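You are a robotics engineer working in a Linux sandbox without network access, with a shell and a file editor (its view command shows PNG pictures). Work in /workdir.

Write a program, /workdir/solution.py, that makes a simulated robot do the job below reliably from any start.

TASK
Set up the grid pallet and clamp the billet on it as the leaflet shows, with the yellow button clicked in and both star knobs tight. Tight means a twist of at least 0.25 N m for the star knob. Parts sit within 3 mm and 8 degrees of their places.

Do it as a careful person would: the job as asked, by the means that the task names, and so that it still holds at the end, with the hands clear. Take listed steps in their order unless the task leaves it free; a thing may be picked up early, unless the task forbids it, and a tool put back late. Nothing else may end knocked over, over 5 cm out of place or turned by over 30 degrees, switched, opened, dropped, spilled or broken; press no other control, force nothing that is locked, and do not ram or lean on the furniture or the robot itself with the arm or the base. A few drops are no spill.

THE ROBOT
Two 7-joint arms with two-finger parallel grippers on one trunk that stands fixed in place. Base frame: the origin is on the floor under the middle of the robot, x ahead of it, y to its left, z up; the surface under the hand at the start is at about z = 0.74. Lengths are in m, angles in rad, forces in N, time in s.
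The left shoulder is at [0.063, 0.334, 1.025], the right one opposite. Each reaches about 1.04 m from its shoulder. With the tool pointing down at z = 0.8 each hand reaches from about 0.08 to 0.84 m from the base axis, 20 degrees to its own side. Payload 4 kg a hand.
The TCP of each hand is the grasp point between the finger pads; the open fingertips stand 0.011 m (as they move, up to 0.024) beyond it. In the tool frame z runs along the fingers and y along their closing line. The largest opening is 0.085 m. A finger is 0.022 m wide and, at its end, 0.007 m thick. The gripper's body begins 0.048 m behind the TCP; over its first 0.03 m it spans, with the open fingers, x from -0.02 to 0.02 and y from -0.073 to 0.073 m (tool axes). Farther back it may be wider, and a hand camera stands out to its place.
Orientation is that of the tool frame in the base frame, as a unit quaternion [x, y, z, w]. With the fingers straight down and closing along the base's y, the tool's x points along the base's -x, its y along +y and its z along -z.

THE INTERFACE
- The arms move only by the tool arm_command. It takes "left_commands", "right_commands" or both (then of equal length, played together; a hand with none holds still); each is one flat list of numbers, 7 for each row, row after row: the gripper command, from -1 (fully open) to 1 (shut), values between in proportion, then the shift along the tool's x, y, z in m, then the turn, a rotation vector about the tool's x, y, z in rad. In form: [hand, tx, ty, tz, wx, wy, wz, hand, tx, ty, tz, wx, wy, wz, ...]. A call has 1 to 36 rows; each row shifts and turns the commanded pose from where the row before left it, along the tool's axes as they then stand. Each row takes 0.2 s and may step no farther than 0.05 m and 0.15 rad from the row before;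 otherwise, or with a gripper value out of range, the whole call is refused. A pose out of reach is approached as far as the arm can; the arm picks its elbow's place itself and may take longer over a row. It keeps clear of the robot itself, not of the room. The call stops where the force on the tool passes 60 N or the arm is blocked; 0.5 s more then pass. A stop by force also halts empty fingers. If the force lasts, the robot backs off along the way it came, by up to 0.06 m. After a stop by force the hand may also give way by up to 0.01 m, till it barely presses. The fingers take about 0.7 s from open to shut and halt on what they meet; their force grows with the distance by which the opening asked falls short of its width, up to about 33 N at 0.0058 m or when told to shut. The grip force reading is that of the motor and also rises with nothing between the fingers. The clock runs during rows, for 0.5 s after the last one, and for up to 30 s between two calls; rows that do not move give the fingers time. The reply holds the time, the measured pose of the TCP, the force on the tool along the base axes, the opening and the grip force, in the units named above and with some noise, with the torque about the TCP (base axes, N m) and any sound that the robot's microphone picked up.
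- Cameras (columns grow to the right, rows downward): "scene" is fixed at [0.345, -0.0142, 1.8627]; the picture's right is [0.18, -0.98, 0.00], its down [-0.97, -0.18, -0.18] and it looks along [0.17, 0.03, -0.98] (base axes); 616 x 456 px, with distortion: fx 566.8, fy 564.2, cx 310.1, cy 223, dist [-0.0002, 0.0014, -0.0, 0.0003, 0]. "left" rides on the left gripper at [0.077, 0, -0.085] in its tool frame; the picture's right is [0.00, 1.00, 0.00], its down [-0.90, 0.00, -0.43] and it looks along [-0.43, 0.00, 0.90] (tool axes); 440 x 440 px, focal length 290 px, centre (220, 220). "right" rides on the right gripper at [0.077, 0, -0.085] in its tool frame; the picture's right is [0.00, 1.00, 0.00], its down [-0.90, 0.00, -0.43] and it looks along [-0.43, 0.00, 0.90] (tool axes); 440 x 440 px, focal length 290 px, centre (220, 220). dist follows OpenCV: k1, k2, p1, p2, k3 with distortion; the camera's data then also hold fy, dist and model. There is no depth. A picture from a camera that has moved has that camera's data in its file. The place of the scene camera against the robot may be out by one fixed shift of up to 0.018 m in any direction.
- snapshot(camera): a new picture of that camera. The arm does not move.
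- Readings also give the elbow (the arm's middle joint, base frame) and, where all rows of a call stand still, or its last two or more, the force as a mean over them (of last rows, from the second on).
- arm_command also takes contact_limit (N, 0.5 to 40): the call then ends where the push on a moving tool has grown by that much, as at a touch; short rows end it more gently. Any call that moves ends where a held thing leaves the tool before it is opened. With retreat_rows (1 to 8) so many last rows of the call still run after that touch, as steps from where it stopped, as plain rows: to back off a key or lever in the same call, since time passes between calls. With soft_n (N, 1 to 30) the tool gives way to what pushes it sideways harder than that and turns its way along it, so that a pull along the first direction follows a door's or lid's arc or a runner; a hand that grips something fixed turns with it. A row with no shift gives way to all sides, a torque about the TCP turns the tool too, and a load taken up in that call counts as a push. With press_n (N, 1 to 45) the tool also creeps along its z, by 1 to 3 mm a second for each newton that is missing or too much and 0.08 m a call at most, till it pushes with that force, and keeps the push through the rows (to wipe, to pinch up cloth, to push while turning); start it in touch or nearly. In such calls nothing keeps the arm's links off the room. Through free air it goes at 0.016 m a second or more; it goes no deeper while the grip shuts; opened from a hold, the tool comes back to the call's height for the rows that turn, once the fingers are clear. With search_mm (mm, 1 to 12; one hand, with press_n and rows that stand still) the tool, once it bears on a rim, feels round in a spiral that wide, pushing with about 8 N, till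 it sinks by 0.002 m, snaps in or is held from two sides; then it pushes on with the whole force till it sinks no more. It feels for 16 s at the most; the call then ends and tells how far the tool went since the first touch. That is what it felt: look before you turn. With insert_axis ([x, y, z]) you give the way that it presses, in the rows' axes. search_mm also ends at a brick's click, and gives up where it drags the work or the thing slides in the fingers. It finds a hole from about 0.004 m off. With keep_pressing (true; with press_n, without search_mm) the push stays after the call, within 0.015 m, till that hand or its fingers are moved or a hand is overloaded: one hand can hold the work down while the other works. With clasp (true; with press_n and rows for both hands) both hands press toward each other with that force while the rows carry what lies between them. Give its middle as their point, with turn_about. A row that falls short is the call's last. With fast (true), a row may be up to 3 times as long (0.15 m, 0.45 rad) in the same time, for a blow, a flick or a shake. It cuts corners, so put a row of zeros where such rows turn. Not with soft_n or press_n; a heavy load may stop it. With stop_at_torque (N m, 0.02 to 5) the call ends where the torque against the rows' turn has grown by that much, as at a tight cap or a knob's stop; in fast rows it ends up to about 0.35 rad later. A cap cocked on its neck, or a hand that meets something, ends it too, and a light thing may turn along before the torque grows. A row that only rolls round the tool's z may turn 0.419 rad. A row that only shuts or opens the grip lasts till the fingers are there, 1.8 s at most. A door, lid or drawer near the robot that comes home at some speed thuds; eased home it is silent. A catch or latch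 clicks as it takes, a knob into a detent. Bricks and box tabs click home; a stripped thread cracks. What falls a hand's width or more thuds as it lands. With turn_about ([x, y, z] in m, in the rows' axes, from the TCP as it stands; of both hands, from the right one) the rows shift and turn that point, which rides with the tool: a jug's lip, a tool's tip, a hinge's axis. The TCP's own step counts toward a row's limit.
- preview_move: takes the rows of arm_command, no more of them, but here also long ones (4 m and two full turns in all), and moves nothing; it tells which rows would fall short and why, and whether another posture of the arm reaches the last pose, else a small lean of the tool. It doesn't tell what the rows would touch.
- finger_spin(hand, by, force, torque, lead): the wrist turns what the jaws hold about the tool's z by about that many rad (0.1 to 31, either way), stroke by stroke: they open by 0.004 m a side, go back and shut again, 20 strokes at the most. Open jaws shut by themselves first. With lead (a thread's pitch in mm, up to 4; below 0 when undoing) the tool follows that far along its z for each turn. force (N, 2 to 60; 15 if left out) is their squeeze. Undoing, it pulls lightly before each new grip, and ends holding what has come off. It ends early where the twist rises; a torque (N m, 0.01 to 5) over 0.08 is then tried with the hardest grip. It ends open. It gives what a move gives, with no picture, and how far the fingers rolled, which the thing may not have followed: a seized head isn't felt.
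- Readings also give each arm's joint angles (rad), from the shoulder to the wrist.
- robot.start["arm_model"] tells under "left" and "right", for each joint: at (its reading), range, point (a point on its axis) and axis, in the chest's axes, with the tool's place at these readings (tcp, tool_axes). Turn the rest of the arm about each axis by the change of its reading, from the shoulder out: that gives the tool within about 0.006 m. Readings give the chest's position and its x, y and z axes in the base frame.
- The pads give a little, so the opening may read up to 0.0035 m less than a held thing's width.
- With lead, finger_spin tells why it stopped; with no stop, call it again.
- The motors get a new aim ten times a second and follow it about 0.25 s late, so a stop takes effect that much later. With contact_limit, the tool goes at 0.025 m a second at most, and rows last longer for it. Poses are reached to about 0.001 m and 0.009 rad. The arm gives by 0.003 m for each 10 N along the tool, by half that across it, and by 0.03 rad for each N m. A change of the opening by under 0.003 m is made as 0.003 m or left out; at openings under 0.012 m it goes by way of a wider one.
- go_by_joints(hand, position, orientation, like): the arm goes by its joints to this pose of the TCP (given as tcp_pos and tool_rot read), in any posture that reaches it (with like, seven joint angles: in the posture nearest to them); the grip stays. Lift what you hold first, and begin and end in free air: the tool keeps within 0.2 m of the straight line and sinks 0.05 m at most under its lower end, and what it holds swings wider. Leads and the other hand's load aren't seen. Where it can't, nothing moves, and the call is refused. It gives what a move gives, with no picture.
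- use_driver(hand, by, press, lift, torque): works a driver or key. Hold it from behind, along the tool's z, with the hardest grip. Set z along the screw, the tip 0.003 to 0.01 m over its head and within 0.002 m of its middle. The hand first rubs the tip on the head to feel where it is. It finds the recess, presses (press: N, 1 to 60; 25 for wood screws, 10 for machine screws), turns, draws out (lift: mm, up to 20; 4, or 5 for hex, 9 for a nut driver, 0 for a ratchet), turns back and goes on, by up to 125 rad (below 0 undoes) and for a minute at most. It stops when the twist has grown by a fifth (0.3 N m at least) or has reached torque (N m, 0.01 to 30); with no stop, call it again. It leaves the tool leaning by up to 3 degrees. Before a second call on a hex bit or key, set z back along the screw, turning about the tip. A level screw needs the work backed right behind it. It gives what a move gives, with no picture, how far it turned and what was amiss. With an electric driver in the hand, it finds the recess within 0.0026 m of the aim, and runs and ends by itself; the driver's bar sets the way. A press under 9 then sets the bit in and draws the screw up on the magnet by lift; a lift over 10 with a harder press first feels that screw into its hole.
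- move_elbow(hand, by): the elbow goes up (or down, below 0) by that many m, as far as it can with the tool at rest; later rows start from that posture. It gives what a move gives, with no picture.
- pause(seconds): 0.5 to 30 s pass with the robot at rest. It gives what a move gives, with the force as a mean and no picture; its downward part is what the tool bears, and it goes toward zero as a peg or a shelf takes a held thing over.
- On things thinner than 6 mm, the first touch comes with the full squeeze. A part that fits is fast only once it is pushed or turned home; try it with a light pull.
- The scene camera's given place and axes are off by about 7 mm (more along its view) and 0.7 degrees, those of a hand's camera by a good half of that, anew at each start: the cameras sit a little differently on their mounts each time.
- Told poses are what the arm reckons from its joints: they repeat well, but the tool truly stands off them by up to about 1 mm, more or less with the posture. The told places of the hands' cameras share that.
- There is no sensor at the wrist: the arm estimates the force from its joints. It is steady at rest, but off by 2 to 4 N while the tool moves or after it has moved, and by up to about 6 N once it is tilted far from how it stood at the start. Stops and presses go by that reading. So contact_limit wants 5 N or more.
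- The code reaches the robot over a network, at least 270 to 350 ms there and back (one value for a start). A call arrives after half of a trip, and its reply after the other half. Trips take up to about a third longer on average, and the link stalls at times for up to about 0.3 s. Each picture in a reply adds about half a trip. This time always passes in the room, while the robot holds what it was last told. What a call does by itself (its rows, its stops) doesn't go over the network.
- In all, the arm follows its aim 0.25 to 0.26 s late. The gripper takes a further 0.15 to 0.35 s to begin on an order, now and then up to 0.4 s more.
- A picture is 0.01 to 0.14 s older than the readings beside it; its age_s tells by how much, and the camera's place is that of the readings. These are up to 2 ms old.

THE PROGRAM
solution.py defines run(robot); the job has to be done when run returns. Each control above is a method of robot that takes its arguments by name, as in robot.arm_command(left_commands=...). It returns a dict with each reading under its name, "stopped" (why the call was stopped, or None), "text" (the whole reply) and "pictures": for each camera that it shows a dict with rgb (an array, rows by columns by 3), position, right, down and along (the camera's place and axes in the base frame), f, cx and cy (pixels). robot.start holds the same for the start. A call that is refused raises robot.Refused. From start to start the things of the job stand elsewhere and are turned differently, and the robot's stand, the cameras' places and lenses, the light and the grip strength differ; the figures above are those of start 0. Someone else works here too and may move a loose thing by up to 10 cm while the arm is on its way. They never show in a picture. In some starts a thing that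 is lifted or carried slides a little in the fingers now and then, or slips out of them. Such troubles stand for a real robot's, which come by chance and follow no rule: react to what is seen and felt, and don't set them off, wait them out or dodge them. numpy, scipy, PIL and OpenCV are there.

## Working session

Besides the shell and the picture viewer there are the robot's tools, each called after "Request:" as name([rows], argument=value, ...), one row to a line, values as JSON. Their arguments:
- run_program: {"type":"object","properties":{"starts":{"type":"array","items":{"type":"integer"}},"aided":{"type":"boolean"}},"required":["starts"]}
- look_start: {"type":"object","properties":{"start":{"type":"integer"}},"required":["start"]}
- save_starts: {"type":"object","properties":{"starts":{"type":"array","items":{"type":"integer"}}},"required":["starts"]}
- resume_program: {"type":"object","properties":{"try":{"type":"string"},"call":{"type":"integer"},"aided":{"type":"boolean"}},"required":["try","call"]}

Start 0 reads:
time_s: 0.0
left_tcp_pos: [0.5006, 0.385, 1.0324]
left_tool_rot: [0.0, 1.0, 0.0, 0.0]
left_force: [0.0, 0.0, 0.0]
left_ft_torque: [0.0, 0.0, 0.0]
left_width: 0.0851
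left_gripper_force: 0.0
left_joint angles: [0.6, 0.504, 1.157, 1.515, -0.463, 1.424, -2.562]
left_elbow: [0.2371, 0.2199, 1.3901]
right_tcp_pos: [0.5354, -0.0889, 1.0012]
right_tool_rot: [0.0, 1.0, -0.001, 0.001]
right_force: [0.0, 0.0, 0.0]
right_ft_torque: [0.0, 0.0, 0.0]
right_width: 0.0851
right_gripper_force: 0.0
right_joint angles: [0.173, 0.632, -0.562, 1.21, 0.328, 1.386, 2.436]
right_elbow: [0.3029, -0.2939, 1.3661]
chest position: [-0.0001, -0.0001, 1.0247]
chest axes: [[1.0, 0.0, 0.0], [0.0, 1.0, 0.0], [0.0, 0.0, 1.0]]
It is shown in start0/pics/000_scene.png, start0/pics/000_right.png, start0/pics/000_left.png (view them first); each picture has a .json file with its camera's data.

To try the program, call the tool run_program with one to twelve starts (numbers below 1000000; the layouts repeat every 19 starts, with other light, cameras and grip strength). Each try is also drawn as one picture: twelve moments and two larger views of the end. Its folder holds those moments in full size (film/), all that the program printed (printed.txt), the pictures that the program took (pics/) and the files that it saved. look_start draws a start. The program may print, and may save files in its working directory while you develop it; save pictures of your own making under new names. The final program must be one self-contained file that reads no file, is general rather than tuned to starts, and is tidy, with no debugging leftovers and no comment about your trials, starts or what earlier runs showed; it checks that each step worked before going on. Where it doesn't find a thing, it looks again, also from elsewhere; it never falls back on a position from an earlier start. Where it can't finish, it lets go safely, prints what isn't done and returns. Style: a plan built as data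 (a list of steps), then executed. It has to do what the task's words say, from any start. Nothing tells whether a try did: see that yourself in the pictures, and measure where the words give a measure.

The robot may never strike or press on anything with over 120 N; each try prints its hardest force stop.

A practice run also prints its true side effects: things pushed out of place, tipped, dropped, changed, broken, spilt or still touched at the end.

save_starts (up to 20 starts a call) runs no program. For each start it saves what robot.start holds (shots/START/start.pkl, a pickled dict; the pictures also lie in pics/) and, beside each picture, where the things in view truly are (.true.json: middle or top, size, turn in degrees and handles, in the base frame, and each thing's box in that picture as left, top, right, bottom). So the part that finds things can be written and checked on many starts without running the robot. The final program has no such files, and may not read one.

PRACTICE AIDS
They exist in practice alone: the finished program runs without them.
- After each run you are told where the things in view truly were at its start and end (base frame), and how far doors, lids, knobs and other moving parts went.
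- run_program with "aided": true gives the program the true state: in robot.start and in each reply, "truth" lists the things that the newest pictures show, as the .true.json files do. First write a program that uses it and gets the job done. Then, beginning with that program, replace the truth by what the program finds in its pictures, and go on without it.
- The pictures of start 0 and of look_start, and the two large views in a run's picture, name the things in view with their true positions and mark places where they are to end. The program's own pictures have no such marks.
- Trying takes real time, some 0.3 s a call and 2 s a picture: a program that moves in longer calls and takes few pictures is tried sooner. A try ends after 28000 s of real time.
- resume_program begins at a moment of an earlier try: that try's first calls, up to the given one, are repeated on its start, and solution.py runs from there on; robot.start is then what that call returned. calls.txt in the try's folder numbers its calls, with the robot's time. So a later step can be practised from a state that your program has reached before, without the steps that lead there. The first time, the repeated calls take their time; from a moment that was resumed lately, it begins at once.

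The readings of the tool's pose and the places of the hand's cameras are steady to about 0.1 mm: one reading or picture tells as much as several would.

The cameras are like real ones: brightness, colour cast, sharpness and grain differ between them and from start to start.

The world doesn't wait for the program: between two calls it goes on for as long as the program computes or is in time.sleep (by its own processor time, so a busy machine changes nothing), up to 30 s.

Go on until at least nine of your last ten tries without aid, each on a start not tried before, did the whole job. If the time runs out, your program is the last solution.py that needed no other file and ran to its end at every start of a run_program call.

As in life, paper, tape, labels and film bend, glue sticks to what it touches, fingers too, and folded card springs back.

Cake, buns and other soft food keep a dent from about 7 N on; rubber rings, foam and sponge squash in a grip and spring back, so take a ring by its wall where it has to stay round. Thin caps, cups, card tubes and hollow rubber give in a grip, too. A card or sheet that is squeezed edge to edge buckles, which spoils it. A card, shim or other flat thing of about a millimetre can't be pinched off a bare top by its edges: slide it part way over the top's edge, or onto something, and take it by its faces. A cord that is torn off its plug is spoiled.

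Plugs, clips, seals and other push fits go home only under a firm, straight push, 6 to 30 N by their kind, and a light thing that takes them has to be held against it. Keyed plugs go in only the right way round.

```bash
cd /workdir; ls -laR . | head -50; cat start0/pics/*.json; nproc; python3 -V
```

```text
.:
total 16
drwxr-xr-x  4 agent agent 4096 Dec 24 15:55 .
drwxr-xr-x 22 root  root  4096 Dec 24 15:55 ..
drwxr-xr-x  2 agent agent 4096 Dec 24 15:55 pics
drwxr-xr-x  3 agent agent 4096 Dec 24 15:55 start0

./pics:
total 8
drwxr-xr-x 2 agent agent 4096 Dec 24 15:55 .
drwxr-xr-x 4 agent agent 4096 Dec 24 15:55 ..

./start0:
total 12
drwxr-xr-x 3 agent agent 4096 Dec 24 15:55 .
drwxr-xr-x 4 agent agent 4096 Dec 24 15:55 ..
drwxr-xr-x 2 agent agent 4096 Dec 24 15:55 pics

./start0/pics:
total 988
drwxr-xr-x 2 agent agent   4096 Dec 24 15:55 .
drwxr-xr-x 3 agent agent   4096 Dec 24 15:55 ..
-rw-r--r-- 1 agent agent    190 Jan  1  1970 000_left.json
-rw-r--r-- 1 agent agent 306063 Jan  1  1970 000_left.png
-rw-r--r-- 1 agent agent    194 Jan  1  1970 000_right.json
-rw-r--r-- 1 agent agent 245294 Jan  1  1970 000_right.png
-rw-r--r-- 1 agent agent    272 Jan  1  1970 000_scene.json
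-rw-r--r-- 1 agent agent 436764 Jan  1  1970 000_scene.png
{"position": [0.4242, 0.385, 1.1166], "right": [-0.0008, 1.0, 0.0018], "down": [0.9027, -0.0, 0.4301], "along": [0.4301, 0.002, -0.9027], "f": 290.2, "cx": 220.0, "cy": 220.0, "age_s": 0.02}{"position": [0.4572, -0.0888, 1.0851], "right": [-0.0016, 1.0, -0.0003], "down": [0.9014, 0.0016, 0.433], "along": [0.433, 0.0005, -0.9014], "f": 290.2, "cx": 220.0, "cy": 220.0, "age_s": 0.02}{"position": [0.345, -0.0142, 1.8627], "right": [0.1802, -0.9836, 0.0], "down": [-0.9679, -0.1773, -0.1778], "along": [0.1749, 0.032, -0.9841], "f": 566.8, "cx": 310.1, "cy": 223.0, "fy": 564.2, "dist": [-0.0002, 0.0014, -0.0, 0.0003, 0], "model": "radial", "age_s": 0.11}2
Python 3.13.15
```

View /workdir/start0/pics/000_scene.png

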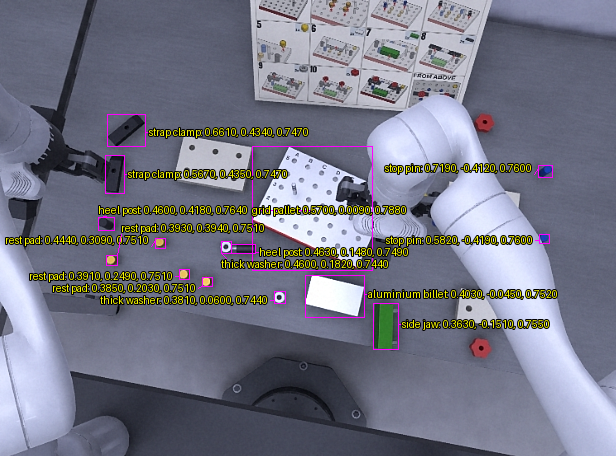

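View /workdir/start0/pics/000_right.png

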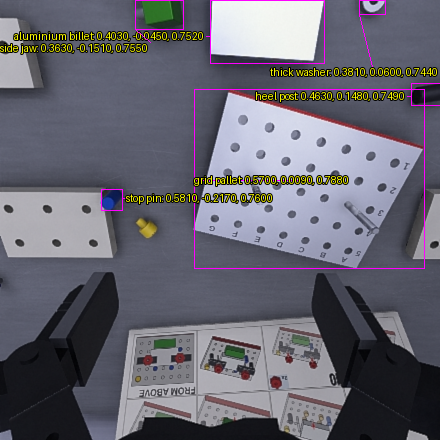

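View /workdir/start0/pics/000_left.png

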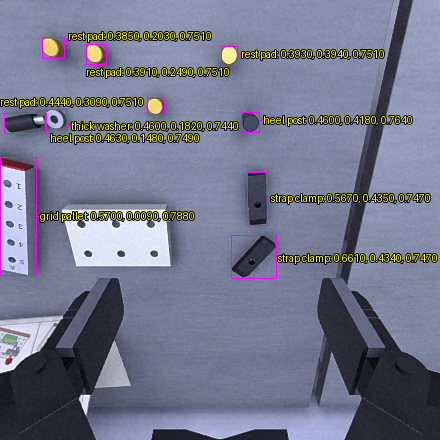

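Request:
save_starts(starts=[0,1,2,3,4,5,6,7,8,9,10,11,12,13,14,15,16,17,18])

```text
shots/0: start.pkl, pics/000_scene.true.json, pics/000_right.true.json, pics/000_left.true.json
shots/1: start.pkl, pics/000_scene.true.json, pics/000_right.true.json, pics/000_left.true.json
shots/2: start.pkl, pics/000_scene.true.json, pics/000_right.true.json, pics/000_left.true.json
shots/3: start.pkl, pics/000_scene.true.json, pics/000_right.true.json, pics/000_left.true.json
shots/4: start.pkl, pics/000_scene.true.json, pics/000_right.true.json, pics/000_left.true.json
shots/5: start.pkl, pics/000_scene.true.json, pics/000_right.true.json, pics/000_left.true.json
shots/6: start.pkl, pics/000_scene.true.json, pics/000_right.true.json, pics/000_left.true.json
shots/7: start.pkl, pics/000_scene.true.json, pics/000_right.true.json, pics/000_left.true.json
shots/8: start.pkl, pics/000_scene.true.json, pics/000_right.true.json, pics/000_left.true.json
shots/9: start.pkl, pics/000_scene.true.json, pics/000_right.true.json, pics/000_left.true.json
shots/10: start.pkl, pics/000_scene.true.json, pics/000_right.true.json, pics/000_left.true.json
shots/11: start.pkl, pics/000_scene.true.json, pics/000_right.true.json, pics/000_left.true.json
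shots/12: start.pkl, pics/000_scene.true.json, pics/000_right.true.json, pics/000_left.true.json
shots/13: start.pkl, pics/000_scene.true.json, pics/000_right.true.json, pics/000_left.true.json
shots/14: start.pkl, pics/000_scene.true.json, pics/000_right.true.json, pics/000_left.true.json
shots/15: start.pkl, pics/000_scene.true.json, pics/000_right.true.json, pics/000_left.true.json
shots/16: start.pkl, pics/000_scene.true.json, pics/000_right.true.json, pics/000_left.true.json
shots/17: start.pkl, pics/000_scene.true.json, pics/000_right.true.json, pics/000_left.true.json
shots/18: start.pkl, pics/000_scene.true.json, pics/000_right.true.json, pics/000_left.true.json
```

```bash
cd /workdir; ls -la shots/0 shots/0/pics; cat shots/0/pics/000_scene.true.json; echo; cat shots/0/pics/000_right.true.json; echo; python3 -c "
import pickle,pprint
d=pickle.load(open('shots/0/start.pkl','rb'))
for k,v in d.items():
    if k=='pictures':
        for c,p in v.items(): print(c,{a:(b if a!='rgb' else b.shape) for a,b in p.items()})
    else: print(k, v)
"; pip list 2>/dev/null
```

```text
shots/0:
total 1976
drwxr-xr-x  3 agent agent    4096 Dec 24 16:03 .
drwxr-xr-x 21 agent agent    4096 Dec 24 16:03 ..
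drwxr-xr-x  2 agent agent    4096 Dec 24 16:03 pics
-rw-r--r--  1 agent agent 2009049 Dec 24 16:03 start.pkl

shots/0/pics:
total 992
drwxr-xr-x 2 agent agent   4096 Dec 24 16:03 .
drwxr-xr-x 3 agent agent   4096 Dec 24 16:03 ..
-rw-r--r-- 1 agent agent    190 Jan  1  1970 000_left.json
-rw-r--r-- 1 agent agent 306412 Jan  1  1970 000_left.png
-rw-r--r-- 1 agent agent   2564 Jan  1  1970 000_left.true.json
-rw-r--r-- 1 agent agent    194 Jan  1  1970 000_right.json
-rw-r--r-- 1 agent agent 242767 Jan  1  1970 000_right.png
-rw-r--r-- 1 agent agent   2455 Jan  1  1970 000_right.true.json
-rw-r--r-- 1 agent agent    272 Jan  1  1970 000_scene.json
-rw-r--r-- 1 agent agent 427763 Jan  1  1970 000_scene.png
-rw-r--r-- 1 agent agent   2726 Jan  1  1970 000_scene.true.json
{"time_s": 0.0, "things": [{"name": "grid pallet", "centre": [0.57, 0.009, 0.788], "size": [0.224, 0.167, 0.096], "yaw": -105.0, "tilt": 0, "foot_top_z": [0.74, 0.836], "box": [252, 146, 372, 270]}, {"name": "rest pad", "centre": [0.444, 0.309, 0.751], "size": [0.018, 0.018, 0.023], "yaw": -152.0, "tilt": 0, "foot_top_z": [0.74, 0.763], "box": [155, 238, 165, 248]}, {"name": "rest pad", "centre": [0.385, 0.203, 0.751], "size": [0.018, 0.018, 0.023], "yaw": 70.0, "tilt": 0, "foot_top_z": [0.74, 0.763], "box": [202, 277, 212, 286]}, {"name": "rest pad", "centre": [0.391, 0.249, 0.751], "size": [0.018, 0.018, 0.023], "yaw": -21.0, "tilt": 0, "foot_top_z": [0.74, 0.763], "box": [179, 269, 189, 279]}, {"name": "rest pad", "centre": [0.393, 0.394, 0.751], "size": [0.018, 0.018, 0.023], "yaw": 76.0, "tilt": 0, "foot_top_z": [0.74, 0.763], "box": [106, 255, 117, 265]}, {"name": "stop pin", "centre": [0.581, -0.217, 0.76], "size": [0.016, 0.016, 0.041], "yaw": 178.0, "tilt": 0, "foot_top_z": [0.74, 0.781]}, {"name":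 "stop pin", "centre": [0.719, -0.412, 0.76], "size": [0.016, 0.016, 0.041], "yaw": 161.0, "tilt": 0, "foot_top_z": [0.74, 0.781], "box": [538, 165, 552, 177]}, {"name": "stop pin", "centre": [0.582, -0.419, 0.76], "size": [0.016, 0.016, 0.041], "yaw": -60.0, "tilt": 0, "foot_top_z": [0.74, 0.781], "box": [539, 234, 549, 243]}, {"name": "heel post", "centre": [0.463, 0.148, 0.749], "size": [0.018, 0.018, 0.047], "yaw": 9.0, "tilt": 90, "foot_top_z": [0.736, 0.761], "box": [231, 244, 255, 253]}, {"name": "heel post", "centre": [0.46, 0.418, 0.764], "size": [0.018, 0.018, 0.047], "yaw": -143.0, "tilt": 0, "foot_top_z": [0.74, 0.787], "box": [98, 217, 114, 230]}, {"name": "aluminium billet", "centre": [0.403, -0.045, 0.752], "size": [0.103, 0.058, 0.024], "yaw": -93.0, "tilt": 0, "foot_top_z": [0.74, 0.764], "box": [305, 275, 364, 317]}, {"name": "side jaw", "centre": [0.363, -0.151, 0.755], "size": [0.084, 0.033, 0.039], "yaw": 7.0, "tilt": 78, "foot_top_z": [0.735, 0.775], "box": [373, 303, 398, 349]}, {"name": "strap clamp", "centre": [0.661, 0.434, 0.747], "size": [0.076, 0.024, 0.014], "yaw": 143.0, "tilt": 0, "foot_top_z": [0.74, 0.754], "box": [107, 114, 145, 146]}, {"name": "thick washer", "centre": [0.381, 0.06, 0.744], "size": [0.022, 0.022, 0.009], "yaw": 60.0, "tilt": 0, "foot_top_z": [0.74, 0.749], "box": [274, 291, 285, 303]}, {"name": "strap clamp", "centre": [0.567, 0.435, 0.747], "size": [0.076, 0.024, 0.014], "yaw": -175.0, "tilt": 0, "foot_top_z": [0.74, 0.754], "box": [105, 155, 124, 193]}, {"name": "thick washer", "centre": [0.46, 0.182, 0.744], "size": [0.022, 0.022, 0.009], "yaw": 54.0, "tilt": 0, "foot_top_z": [0.74, 0.749], "box": [221, 241, 231, 253]}]}
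{"time_s": 0.0, "things": [{"name": "grid pallet", "centre": [0.57, 0.009, 0.788], "size": [0.224, 0.167, 0.096], "yaw": -105.0, "tilt": 0, "foot_top_z": [0.74, 0.836], "box": [194, 89, 424, 268]}, {"name": "rest pad", "centre": [0.444, 0.309, 0.751], "size": [0.018, 0.018, 0.023], "yaw": -152.0, "tilt": 0, "foot_top_z": [0.74, 0.763]}, {"name": "rest pad", "centre": [0.385, 0.203, 0.751], "size": [0.018, 0.018, 0.023], "yaw": 70.0, "tilt": 0, "foot_top_z": [0.74, 0.763]}, {"name": "rest pad", "centre": [0.391, 0.249, 0.751], "size": [0.018, 0.018, 0.023], "yaw": -21.0, "tilt": 0, "foot_top_z": [0.74, 0.763]}, {"name": "rest pad", "centre": [0.393, 0.394, 0.751], "size": [0.018, 0.018, 0.023], "yaw": 76.0, "tilt": 0, "foot_top_z": [0.74, 0.763]}, {"name": "stop pin", "centre": [0.581, -0.217, 0.76], "size": [0.016, 0.016, 0.041], "yaw": 178.0, "tilt": 0, "foot_top_z": [0.74, 0.781], "box": [101, 189, 122, 210]}, {"name": "stop pin", "centre": [0.719, -0.412, 0.76], "size": [0.016, 0.016, 0.041], "yaw": 161.0, "tilt": 0, "foot_top_z": [0.74, 0.781]}, {"name": "stop pin", "centre": [0.582, -0.419, 0.76], "size": [0.016, 0.016, 0.041], "yaw": -60.0, "tilt": 0, "foot_top_z": [0.74, 0.781]}, {"name": "heel post", "centre": [0.463, 0.148, 0.749], "size": [0.018, 0.018, 0.047], "yaw": 9.0, "tilt": 90, "foot_top_z": [0.736, 0.761], "box": [411, 83, 440, 105]}, {"name": "heel post", "centre": [0.46, 0.418, 0.764], "size": [0.018, 0.018, 0.047], "yaw": -143.0, "tilt": 0, "foot_top_z": [0.74, 0.787]}, {"name": "aluminium billet", "centre": [0.403, -0.045, 0.752], "size": [0.103, 0.058, 0.024], "yaw": -93.0, "tilt": 0, "foot_top_z": [0.74, 0.764], "box": [210, 0, 324, 63]}, {"name": "side jaw", "centre": [0.363, -0.151, 0.755], "size": [0.084, 0.033, 0.039], "yaw": 7.0, "tilt": 78,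 "foot_top_z": [0.735, 0.775], "box": [135, 0, 183, 29]}, {"name": "strap clamp", "centre": [0.661, 0.434, 0.747], "size": [0.076, 0.024, 0.014], "yaw": 143.0, "tilt": 0, "foot_top_z": [0.74, 0.754]}, {"name": "thick washer", "centre": [0.381, 0.06, 0.744], "size": [0.022, 0.022, 0.009], "yaw": 60.0, "tilt": 0, "foot_top_z": [0.74, 0.749], "box": [359, 0, 385, 14]}, {"name": "strap clamp", "centre": [0.567, 0.435, 0.747], "size": [0.076, 0.024, 0.014], "yaw": -175.0, "tilt": 0, "foot_top_z": [0.74, 0.754]}, {"name": "thick washer", "centre": [0.46, 0.182, 0.744], "size": [0.022, 0.022, 0.009], "yaw": 54.0, "tilt": 0, "foot_top_z": [0.74, 0.749]}]}
stopped None
text time_s: 0.0
left_tcp_pos: [0.5006, 0.385, 1.0324]
left_tool_rot: [0.0, 1.0, 0.0, 0.0]
left_force: [0.0, 0.0, 0.0]
left_ft_torque: [0.0, 0.0, 0.0]
left_width: 0.0851
left_gripper_force: 0.0
left_joint angles: [0.6, 0.504, 1.157, 1.515, -0.463, 1.424, -2.562]
left_elbow: [0.2371, 0.2199, 1.3901]
right_tcp_pos: [0.5354, -0.0889, 1.0012]
right_tool_rot: [0.0, 1.0, -0.001, 0.001]
right_force: [0.0, 0.0, 0.0]
right_ft_torque: [0.0, 0.0, 0.0]
right_width: 0.0851
right_gripper_force: 0.0
right_joint angles: [0.173, 0.632, -0.562, 1.21, 0.328, 1.386, 2.436]
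right_elbow: [0.3029, -0.2939, 1.3661]
chest position: [-0.0001, -0.0001, 1.0247]
chest axes: [[1.0, 0.0, 0.0], [0.0, 1.0, 0.0], [0.0, 0.0, 1.0]]
time_s 0.0
left_tcp_pos [0.5006, 0.385, 1.0324]
left_tool_rot [0.0, 1.0, 0.0, 0.0]
left_force [0.0, 0.0, 0.0]
left_ft_torque [0.0, 0.0, 0.0]
left_width 0.0851
left_gripper_force 0.0
left_joint angles [0.6, 0.504, 1.157, 1.515, -0.463, 1.424, -2.562]
left_elbow [0.2371, 0.2199, 1.3901]
right_tcp_pos [0.5354, -0.0889, 1.0012]
right_tool_rot [0.0, 1.0, -0.001, 0.001]
right_force [0.0, 0.0, 0.0]
right_ft_torque [0.0, 0.0, 0.0]
right_width 0.0851
right_gripper_force 0.0
right_joint angles [0.173, 0.632, -0.562, 1.21, 0.328, 1.386, 2.436]
right_elbow [0.3029, -0.2939, 1.3661]
chest position [-0.0001, -0.0001, 1.0247]
chest axes [[1.0, 0.0, 0.0], [0.0, 1.0, 0.0], [0.0, 0.0, 1.0]]
scene {'position': array([ 0.345 , -0.0142,  1.8627]), 'right': array([ 0.1802, -0.9836,  0.    ]), 'down': array([-0.9679, -0.1773, -0.1778]), 'along': array([ 0.1749,  0.032 , -0.9841]), 'f': 566.8, 'cx': 310.1, 'cy': 223.0, 'fy': 564.2, 'dist': array([-0.0002,  0.0014, -0.    ,  0.0003,  0.    ]), 'model': 'radial', 'age_s': 0.11, 'rgb': (456, 616, 3)}
right {'position': array([ 0.4572, -0.0888,  1.0851]), 'right': array([-1.6e-03,  1.0e+00, -3.0e-04]), 'down': array([0.9014, 0.0016, 0.433 ]), 'along': array([ 4.330e-01,  5.000e-04, -9.014e-01]), 'f': 290.2, 'cx': 220.0, 'cy': 220.0, 'age_s': 0.02, 'rgb': (440, 440, 3)}
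left {'position': array([0.4242, 0.385 , 1.1166]), 'right': array([-8.0e-04,  1.0e+00,  1.8e-03]), 'down': array([ 0.9027, -0.    ,  0.4301]), 'along': array([ 0.4301,  0.002 , -0.9027]), 'f': 290.2, 'cx': 220.0, 'cy': 220.0, 'age_s': 0.02, 'rgb': (440, 440, 3)}
arm_model {'left': {'at': [0.60004, 0.50423, 1.15733, 1.51529, -0.46286, 1.42454, -2.56284], 'range': [[-3.05433, 3.05433], [-2.19911, 2.19911], [-3.05433, 3.05433], [0.03491, 2.53073], [-3.05433, 3.05433], [-2.04204, 2.04204], [-3.05433, 3.05433]], 'point': [[0.06, 0.33, -0.1284], [0.063, 0.3344, 0.0], [0.1505, 0.2823, 0.1842], [0.2372, 0.2199, 0.3656], [0.4126, 0.3277, 0.3325], [0.5004, 0.3848, 0.3171], [0.5005, 0.3848, 0.1496]], 'axis': [[0.0, 0.0, -1.0], [0.5647, 0.8253, 0.0], [0.3988, -0.2729, 0.8755], [-0.4348, 0.7844, 0.4425], [0.8283, 0.5411, -0.1453], [-0.5468, 0.8373, 0.0007], [-0.0001, 0.0008, -1.0]], 'slides': [False, False, False, False, False, False, False], 'tcp': [0.5005, 0.3849, 0.0076], 'tool_axes': [[-1.0, 0.0003, 0.0001], [0.0003, 1.0, 0.0008], [-0.0001, 0.0008, -1.0]]}, 'right': {'at': [0.17296, 0.63198, -0.56269, 1.21021, 0.32882, 1.38579, 2.43631], 'range': [[-3.05433, 3.05433], [-2.19911, 2.19911], [-3.05433, 3.05433], [0.03491, 2.53073], [-3.05433, 3.05433], [-2.04204, 2.04204], [-3.05433, 3.05433]], 'point': [[0.06, -0.33, -0.1284], [0.0609, -0.3353, 0.0], [0.1844, -0.3202, 0.1698], [0.3032, -0.294, 0.3415], [0.4556, -0.1563, 0.3054], [0.5348, -0.0886, 0.2861], [0.5351, -0.0887, 0.1186]], 'axis': [[0.0, 0.0, 1.0], [-0.1721, 0.9851, 0.0], [-0.5819, -0.1016, -0.8069], [-0.5696, 0.7591, 0.3151], [-0.7485, -0.6375, 0.1828], [-0.6487, 0.761, -0.0025], [-0.0025, 0.0012, 1.0]], 'slides': [False, False, False, False, False, False, False], 'tcp': [0.5354, -0.0888, -0.0234], 'tool_axes': [[-1.0, -0.0007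, -0.0025], [-0.0007, 1.0, -0.0012], [0.0025, -0.0012, -1.0]]}}
```

```bash
cd /workdir; mkdir -p v; python3 -c "
from PIL import Image
import numpy as np
for g in range(0,19,6):
    im=Image.new('RGB',(616*3,456*2))
    for i,s in enumerate(range(g,min(g+6,19))):
        im.paste(Image.open(f'shots/{s}/pics/000_scene.png'),((i%3)*616,(i//3)*456))
    im.save(f'v/sc{g}.png')
"; python3 -c "import cv2,scipy,numpy;print(cv2.__version__,scipy.__version__,numpy.__version__)"; python3 -c "import torch" ; python3 -c "import sklearn"; python3 -c "import matplotlib"; which gcc g++; free -g
```

```text
4.12.0 1.16.1 2.3.5
               total        used        free      shared  buff/cache   available
Mem:               3           0           3           0           0           3
Swap:              0           0           0Traceback (most recent call last):
  File "<string>", line 1, in <module>
    import torch
ModuleNotFoundError: No module named 'torch'
Traceback (most recent call last):
  File "<string>", line 1, in <module>
    import sklearn
ModuleNotFoundError: No module named 'sklearn'
Traceback (most recent call last):
  File "<string>", line 1, in <module>
    import matplotlib
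ModuleNotFoundError: No module named 'matplotlib'
which: no gcc in (/usr/local/sbin:/usr/local/bin:/usr/sbin:/usr/bin:/sbin:/bin)
which: no g++ in (/usr/local/sbin:/usr/local/bin:/usr/sbin:/usr/bin:/sbin:/bin)
```

View /workdir/v/sc0.png

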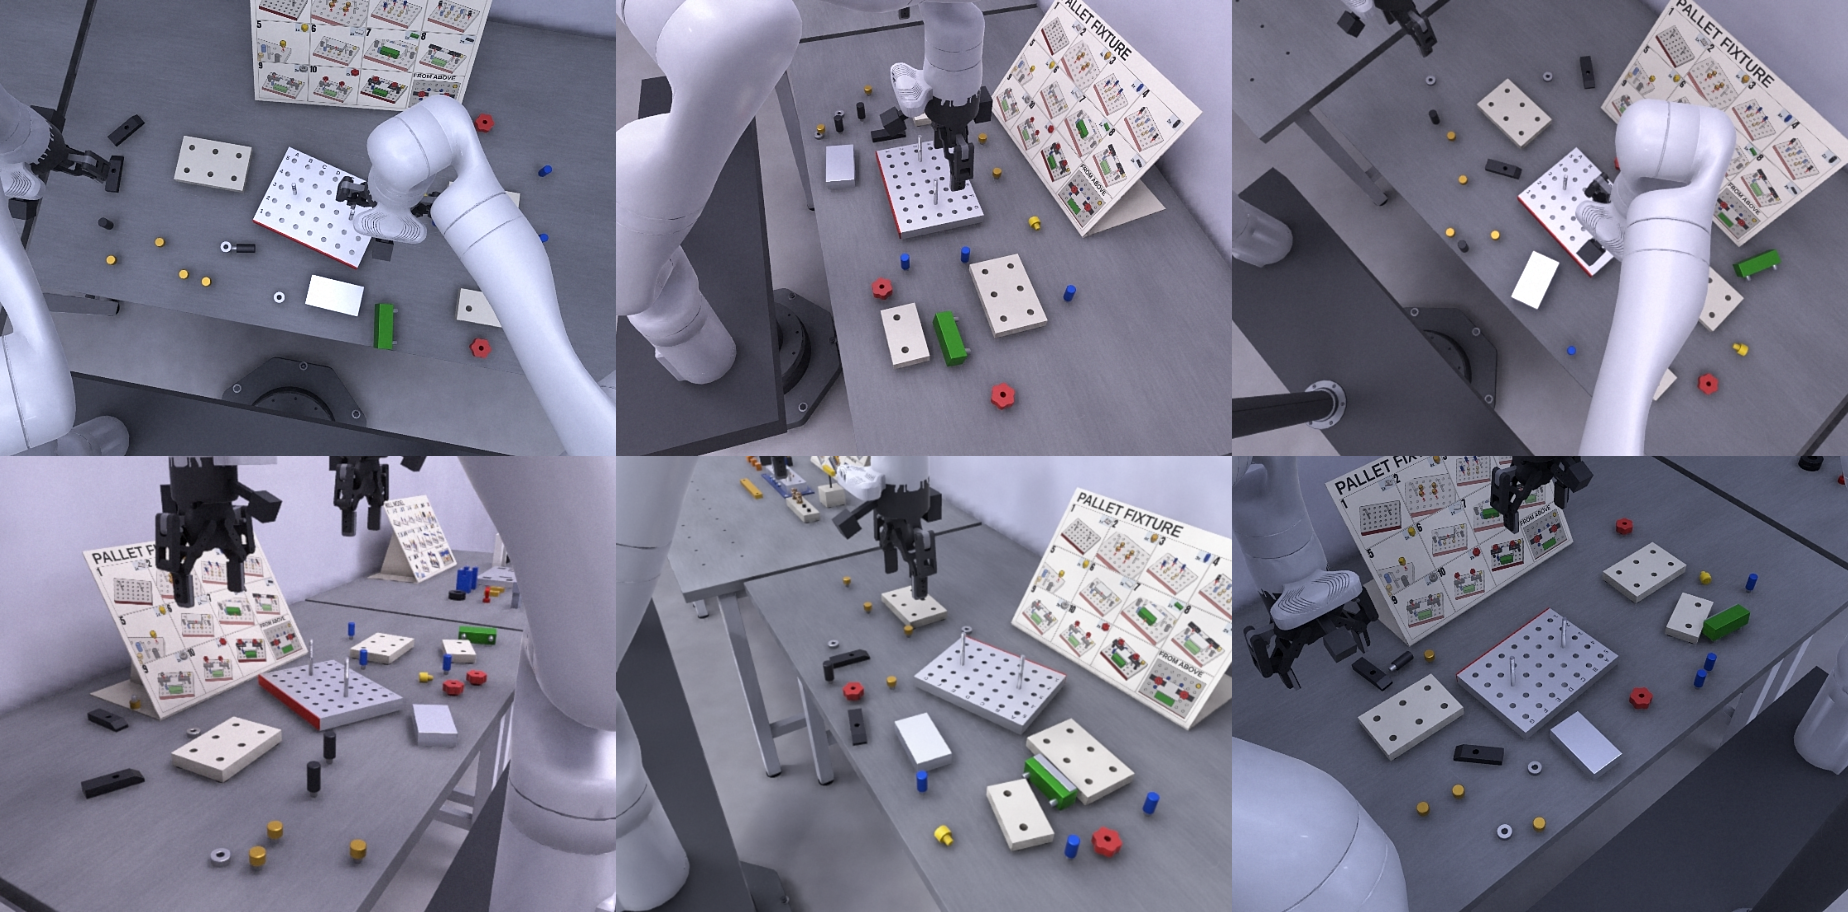

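View /workdir/v/sc6.png

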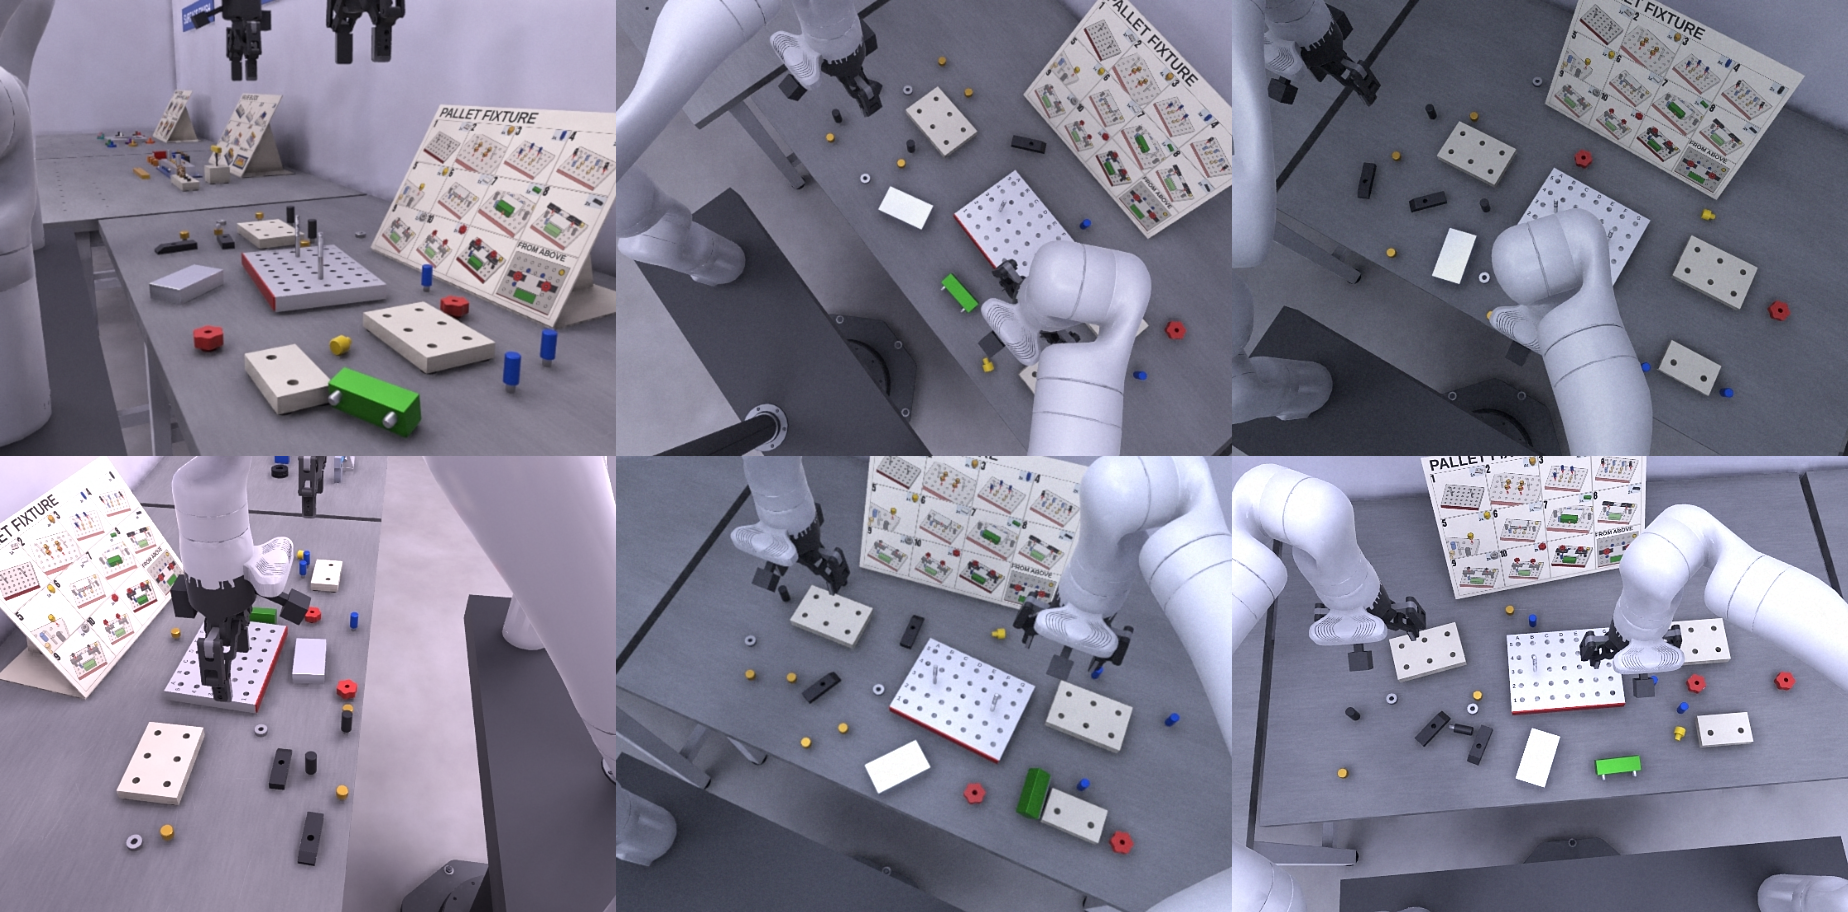

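View /workdir/v/sc12.png

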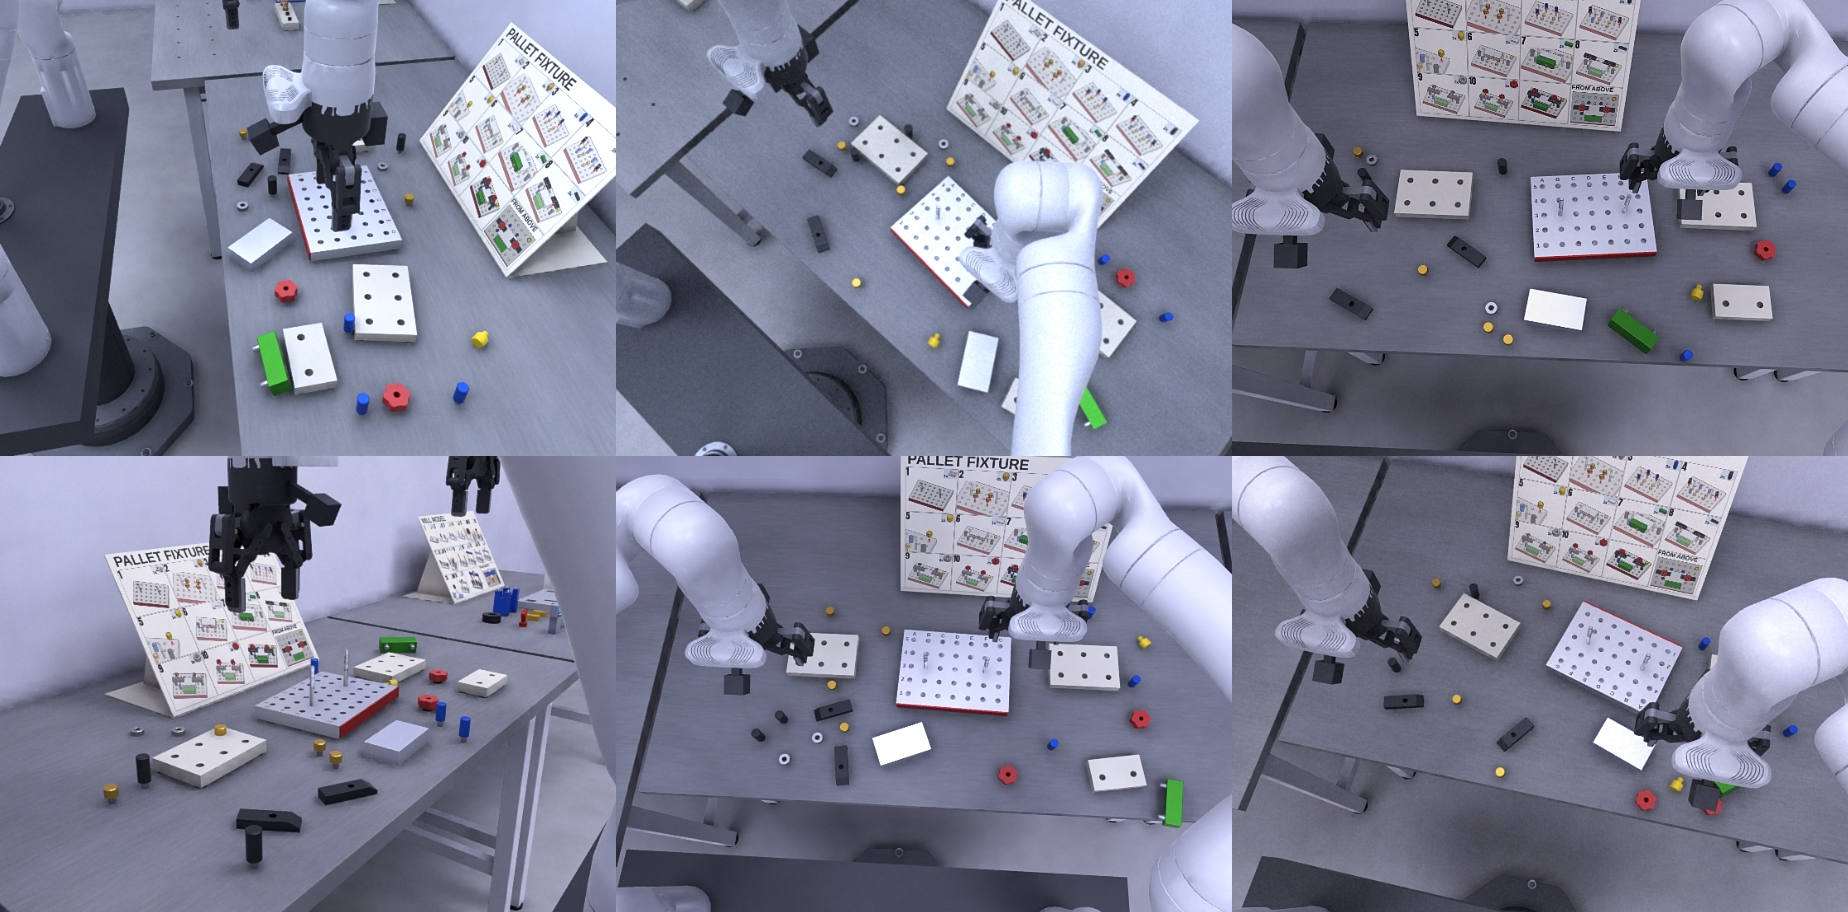

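```bash
cd /workdir; python3 -c "
import json
for s in range(19):
    T={}
    for c in ['scene','left','right']:
        for t in json.load(open(f'shots/{s}/pics/000_{c}.true.json'))['things']:
            T[(t['name'],tuple(t['centre']))]=t
    print('--',s,len(T))
    o={}
    for k,t in sorted(T.items()):
        o.setdefault(t['name'],[]).append('(%d,%d,%d y%d t%d)'%(*[round(1000*x) for x in t['centre']],t['yaw'],t['tilt']))
    print('; '.join(k.split()[-1]+' '+''.join(v) for k,v in o.items()))
S={}
for s in range(19):
    for t in json.load(open(f'shots/{s}/pics/000_scene.true.json'))['things']:
        S.setdefault(t['name'],set()).add((tuple(t['size']),tuple(sorted(t.keys()))))
for k,v in S.items(): print(k,{a for a,b in v}, {x for a,b in v for x in b}-{'box','centre','size','yaw','tilt','name','foot_top_z'})
"
```

```text
-- 0 16
billet (403,-45,752 y-93 t0); pallet (570,9,788 y-105 t0); post (460,418,764 y-143 t0)(463,148,749 y9 t90); pad (385,203,751 y70 t0)(391,249,751 y-21 t0)(393,394,751 y76 t0)(444,309,751 y-152 t0); jaw (363,-151,755 y7 t78); pin (581,-217,760 y178 t0)(582,-419,760 y-60 t0)(719,-412,760 y161 t0); clamp (567,435,747 y-175 t0)(661,434,747 y143 t0); washer (381,60,744 y60 t0)(460,182,744 y54 t0)
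-- 1 16
billet (339,32,752 y-99 t0); pallet (501,-69,788 y-90 t0); post (356,145,764 y-54 t0)(411,175,764 y-59 t0); pad (316,142,760 y-56 t0)(443,260,751 y-37 t0)(649,-75,751 y167 t0)(653,31,751 y-68 t0); jaw (454,-407,755 y92 t78); pin (413,-247,760 y-63 t0)(522,-260,760 y-161 t0)(671,-383,760 y1 t0); clamp (458,107,747 y179 t0)(650,322,747 y-42 t0); washer (309,146,744 y-161 t0)(364,204,744 y46 t0)
-- 2 16
billet (397,-109,752 y-159 t0); pallet (569,-73,788 y-92 t0); post (339,39,764 y-36 t0)(485,297,764 y37 t0); pad (340,82,751 y-16 t0)(402,14,751 y65 t0)(435,150,751 y-173 t0)(484,243,751 y73 t0); jaw (738,-397,755 y-22 t78); pin (351,-256,760 y-126 t0)(600,-229,760 y38 t0)(689,-292,760 y-16 t0); clamp (515,113,747 y120 t0)(811,153,747 y53 t0); washer (543,384,744 y-60 t0)(739,208,744 y-58 t0)
-- 3 16
billet (290,-35,752 y116 t0); pallet (500,-64,788 y151 t0); post (357,221,764 y-94 t0)(381,137,764 y-112 t0); pad (251,306,751 y55 t0)(336,371,751 y63 t0)(346,324,751 y-164 t0)(760,148,754 y64 t180); jaw (362,-527,755 y-164 t78); pin (355,-292,760 y19 t0)(511,-234,760 y75 t0)(626,-403,760 y-38 t0); clamp (595,338,747 y65 t0)(754,212,747 y-5 t0); washer (378,382,744 y172 t0)(605,172,744 y-73 t0)
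-- 4 16
billet (479,-296,752 y83 t0); pallet (663,-220,788 y114 t0); post (410,-63,764 y61 t0)(736,217,764 y33 t0); pad (503,-136,751 y145 t0)(577,132,751 y154 t0)(584,269,751 y-102 t0)(610,1,751 y138 t0); jaw (595,-466,756 y92 t90); pin (432,-380,760 y67 t0)(548,-573,760 y-68 t0)(691,-573,760 y108 t0); clamp (403,-205,747 y73 t0)(470,-17,747 y175 t0); washer (460,47,744 y-103 t0)(725,-45,744 y-42 t0)
-- 5 16
billet (298,-35,752 y-1 t0); pallet (463,-78,788 y95 t0); post (370,317,764 y35 t0)(631,92,749 y-171 t90); pad (241,107,751 y83 t0)(357,164,751 y164 t0)(367,219,751 y6 t0)(605,48,751 y153 t0); jaw (323,-403,759 y-98 t8); pin (266,-266,760 y-122 t0)(279,-307,760 y171 t0)(359,-524,760 y-34 t0); clamp (395,100,747 y-136 t0)(641,143,747 y10 t0); washer (268,149,744 y123 t0)(320,49,744 y45 t0)
-- 6 16
billet (302,-46,752 y38 t0); pallet (482,-86,788 y-96 t0); post (585,126,764 y-19 t0)(595,262,764 y144 t0); pad (358,232,751 y13 t0)(436,269,751 y-59 t180)(544,67,751 y14 t0)(549,334,751 y69 t0); jaw (378,-469,755 y-63 t78); pin (533,-482,760 y145 t0)(609,-455,760 y-50 t0)(627,-199,760 y-150 t0); clamp (331,184,747 y5 t0)(428,189,747 y-97 t0); washer (466,355,744 y-94 t0)(693,126,744 y-158 t0)
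-- 7 16
billet (435,180,752 y116 t0); pallet (584,-11,788 y-92 t0); post (444,440,764 y-171 t0)(528,281,764 y-52 t0); pad (403,412,751 y77 t0)(489,266,751 y-96 t0)(712,306,751 y136 t0)(715,405,751 y55 t0); jaw (406,-33,755 y-87 t78); pin (584,-378,760 y175 t0)(659,-153,760 y-2 t0)(707,-85,760 y-106 t0); clamp (544,475,747 y123 t0)(740,128,747 y128 t0); washer (408,291,744 y43 t0)(612,402,744 y137 t0)
-- 8 16
billet (406,214,752 y12 t0); pallet (576,21,788 y-93 t0); post (524,212,764 y63 t0)(654,422,764 y48 t0); pad (338,91,751 y-17 t0)(352,329,751 y-130 t0)(534,436,751 y-168 t0)(692,339,751 y28 t0); jaw (411,-73,755 y-13 t78); pin (339,-200,760 y151 t0)(390,-206,760 y174 t0)(420,-355,760 y58 t0); clamp (460,466,747 y22 t0)(481,327,747 y-46 t0); washer (398,143,744 y-160 t0)(838,263,744 y105 t0)
-- 9 16
billet (477,-182,752 y-85 t0); pallet (624,-157,788 y-94 t0); post (393,-20,764 y-13 t0)(439,74,764 y-126 t0); pad (387,113,751 y158 t0)(394,-57,751 y174 t0)(621,214,751 y41 t0)(750,-222,751 y111 t0); jaw (605,-301,755 y2 t78); pin (404,-301,760 y-112 t0)(533,-526,760 y-95 t0)(535,-482,760 y-23 t0); clamp (423,189,747 y-92 t0)(487,72,747 y90 t0); washer (533,-1,744 y66 t0)(665,230,744 y17 t0)
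-- 10 16
billet (336,-14,752 y141 t0); pallet (507,-70,788 y-94 t0); post (571,348,764 y-36 t0)(654,258,764 y-101 t0); pad (310,157,751 y117 t0)(362,108,751 y88 t0)(388,321,751 y-99 t0)(414,245,751 y161 t0); jaw (388,-251,755 y-177 t34); pin (435,-327,760 y-105 t0)(619,-442,760 y-170 t0)(658,-287,760 y-45 t0); clamp (424,188,747 y154 t0)(607,79,747 y-177 t0); washer (457,366,744 y-83 t0)(463,85,744 y12 t0)
-- 11 16
billet (353,88,752 y-22 t0); pallet (528,20,788 y-90 t0); post (424,235,749 y164 t90)(467,441,764 y59 t0); pad (354,460,751 y-52 t0)(488,198,751 y117 t0)(672,122,751 y116 t0)(695,353,748 y106 t68); jaw (322,-62,755 y-88 t78); pin (427,-203,760 y159 t0)(486,-152,760 y70 t0)(640,76,760 y-116 t0); clamp (390,199,747 y-25 t0)(431,290,747 y135 t0); washer (465,210,744 y163 t0)(499,372,744 y65 t0)
-- 12 16
billet (441,-185,752 y-142 t0); pallet (601,-121,788 y-89 t0); post (482,-43,764 y-38 t0)(778,55,764 y-33 t0); pad (445,170,751 y125 t0)(562,226,751 y83 t0)(633,281,751 y139 t0)(739,-118,751 y124 t0); jaw (424,-433,755 y-86 t78); pin (535,-522,760 y-55 t0)(550,-391,760 y-75 t0)(670,-531,760 y104 t0); clamp (446,31,747 y-123 t0)(522,61,747 y77 t0); washer (419,-69,744 y145 t0)(724,6,744 y64 t0)
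-- 13 16
billet (404,-238,752 y-152 t0); pallet (562,-52,788 y-95 t0); post (559,231,764 y167 t0)(675,183,764 y94 t0); pad (361,40,751 y-135 t0)(558,272,751 y-178 t0)(566,107,751 y38 t0)(684,72,751 y-32 t0); jaw (476,-438,755 y-111 t78); pin (587,-230,760 y163 t0)(708,-458,760 y178 t0)(722,-300,760 y-77 t0); clamp (384,173,747 y62 t0)(499,284,747 y96 t0); washer (621,299,744 y113 t0)(711,114,744 y79 t0)
-- 14 16
billet (401,-99,752 y82 t0); pallet (586,-162,788 y-85 t0); post (646,275,764 y170 t0)(678,12,764 y-93 t0); pad (345,-19,751 y82 t0)(365,17,751 y-128 t0)(465,143,751 y104 t0)(704,301,751 y161 t0); jaw (373,-238,755 y54 t78); pin (328,-323,760 y-149 t0)(659,-539,760 y-8 t0)(695,-517,760 y-70 t0); clamp (400,267,747 y64 t0)(508,70,747 y-124 t0); washer (402,16,744 y123 t0)(693,275,744 y-52 t0)
-- 15 16
billet (470,-83,752 y93 t0); pallet (648,-155,788 y-84 t0); post (438,272,764 y157 t0)(670,234,764 y62 t0); pad (506,27,751 y-120 t0)(548,9,751 y-106 t0)(671,285,751 y-98 t0)(684,79,763 y22 t0); jaw (736,-545,755 y-139 t78); pin (401,-172,760 y60 t0)(459,-207,760 y-4 t0)(774,-274,760 y-131 t0); clamp (447,82,747 y62 t0)(479,201,747 y32 t0); washer (771,89,744 y-77 t0)(823,130,744 y-128 t0)
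-- 16 16
billet (386,-37,752 y-68 t0); pallet (545,-135,788 y-92 t0); post (387,243,764 y-43 t0)(426,203,764 y139 t0); pad (414,78,751 y-98 t0)(502,113,751 y-13 t0)(630,13,751 y54 t0)(671,137,751 y-128 t0); jaw (299,-548,755 y171 t78); pin (398,-330,760 y-84 t0)(538,-498,760 y112 t0)(690,-417,760 y77 t0); clamp (340,78,747 y9 t0)(452,107,747 y-71 t0); washer (347,191,744 y63 t0)(393,132,744 y3 t0)
-- 17 16
billet (496,-136,752 y71 t0); pallet (671,-89,788 y74 t0); post (558,335,764 y-76 t0)(755,223,764 y26 t0); pad (395,80,751 y-87 t0)(517,197,751 y53 t0)(761,69,751 y73 t0)(763,310,751 y172 t0); jaw (477,-344,755 y129 t78); pin (584,-439,760 y-169 t0)(734,-262,760 y61 t0)(747,-380,760 y45 t0); clamp (475,71,747 y-37 t0)(494,301,747 y106 t0); washer (629,353,744 y-82 t0)(813,143,744 y168 t0)
-- 18 16
billet (464,-102,752 y120 t0); pallet (629,-30,788 y-90 t0); post (508,152,764 y39 t0)(567,289,764 y-178 t0); pad (401,110,751 y148 t0)(488,293,751 y117 t0)(671,128,751 y-112 t0)(759,256,751 y-71 t0); jaw (549,-308,755 y117 t78); pin (689,-182,760 y141 t0)(736,-343,760 y134 t0)(759,55,760 y74 t0); clamp (542,286,747 y118 t0)(767,350,747 y-168 t0); washer (431,26,744 y-151 t0)(469,218,744 y81 t0)
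grid pallet {(0.224, 0.167, 0.096)} set()
rest pad {(0.018, 0.018, 0.023)} set()
stop pin {(0.016, 0.016, 0.041)} set()
heel post {(0.018, 0.018, 0.047)} set()
aluminium billet {(0.103, 0.058, 0.024)} set()
side jaw {(0.084, 0.033, 0.039)} set()
strap clamp {(0.076, 0.024, 0.014)} set()
thick washer {(0.022, 0.022, 0.009)} set()
```

Request:
look_start(start=16)

```text
time_s: 0.0
left_tcp_pos: [0.4359, 0.146, 1.0617]
left_tool_rot: [-0.001, 1.0, 0.0, 0.0]
left_force: [0.0, 0.0, 0.0]
left_ft_torque: [0.0, 0.0, 0.0]
left_width: 0.0853
left_gripper_force: 0.0
left_joint angles: [-0.063, 0.347, -0.733, 1.478, 0.232, 1.405, 2.461]
left_elbow: [0.1978, 0.346, 1.4221]
right_tcp_pos: [0.4914, -0.2322, 1.056]
right_tool_rot: [0.0, 1.0, 0.0, 0.001]
right_force: [0.0, 0.0, 0.0]
right_ft_torque: [0.0, 0.0, 0.0]
right_width: 0.0853
right_gripper_force: 0.1
right_joint angles: [-0.461, 0.562, -1.173, 1.41, 0.515, 1.501, 2.456]
right_elbow: [0.2522, -0.4359, 1.3841]
chest position: [-0.0, 0.0001, 1.0248]
chest axes: [[1.0, 0.0004, 0.0], [-0.0004, 1.0, 0.0], [0.0, 0.0, 1.0]]
pictures: runs/002_start16/pics/000_scene.png, runs/002_start16/pics/000_right.png, runs/002_start16/pics/000_left.png
```

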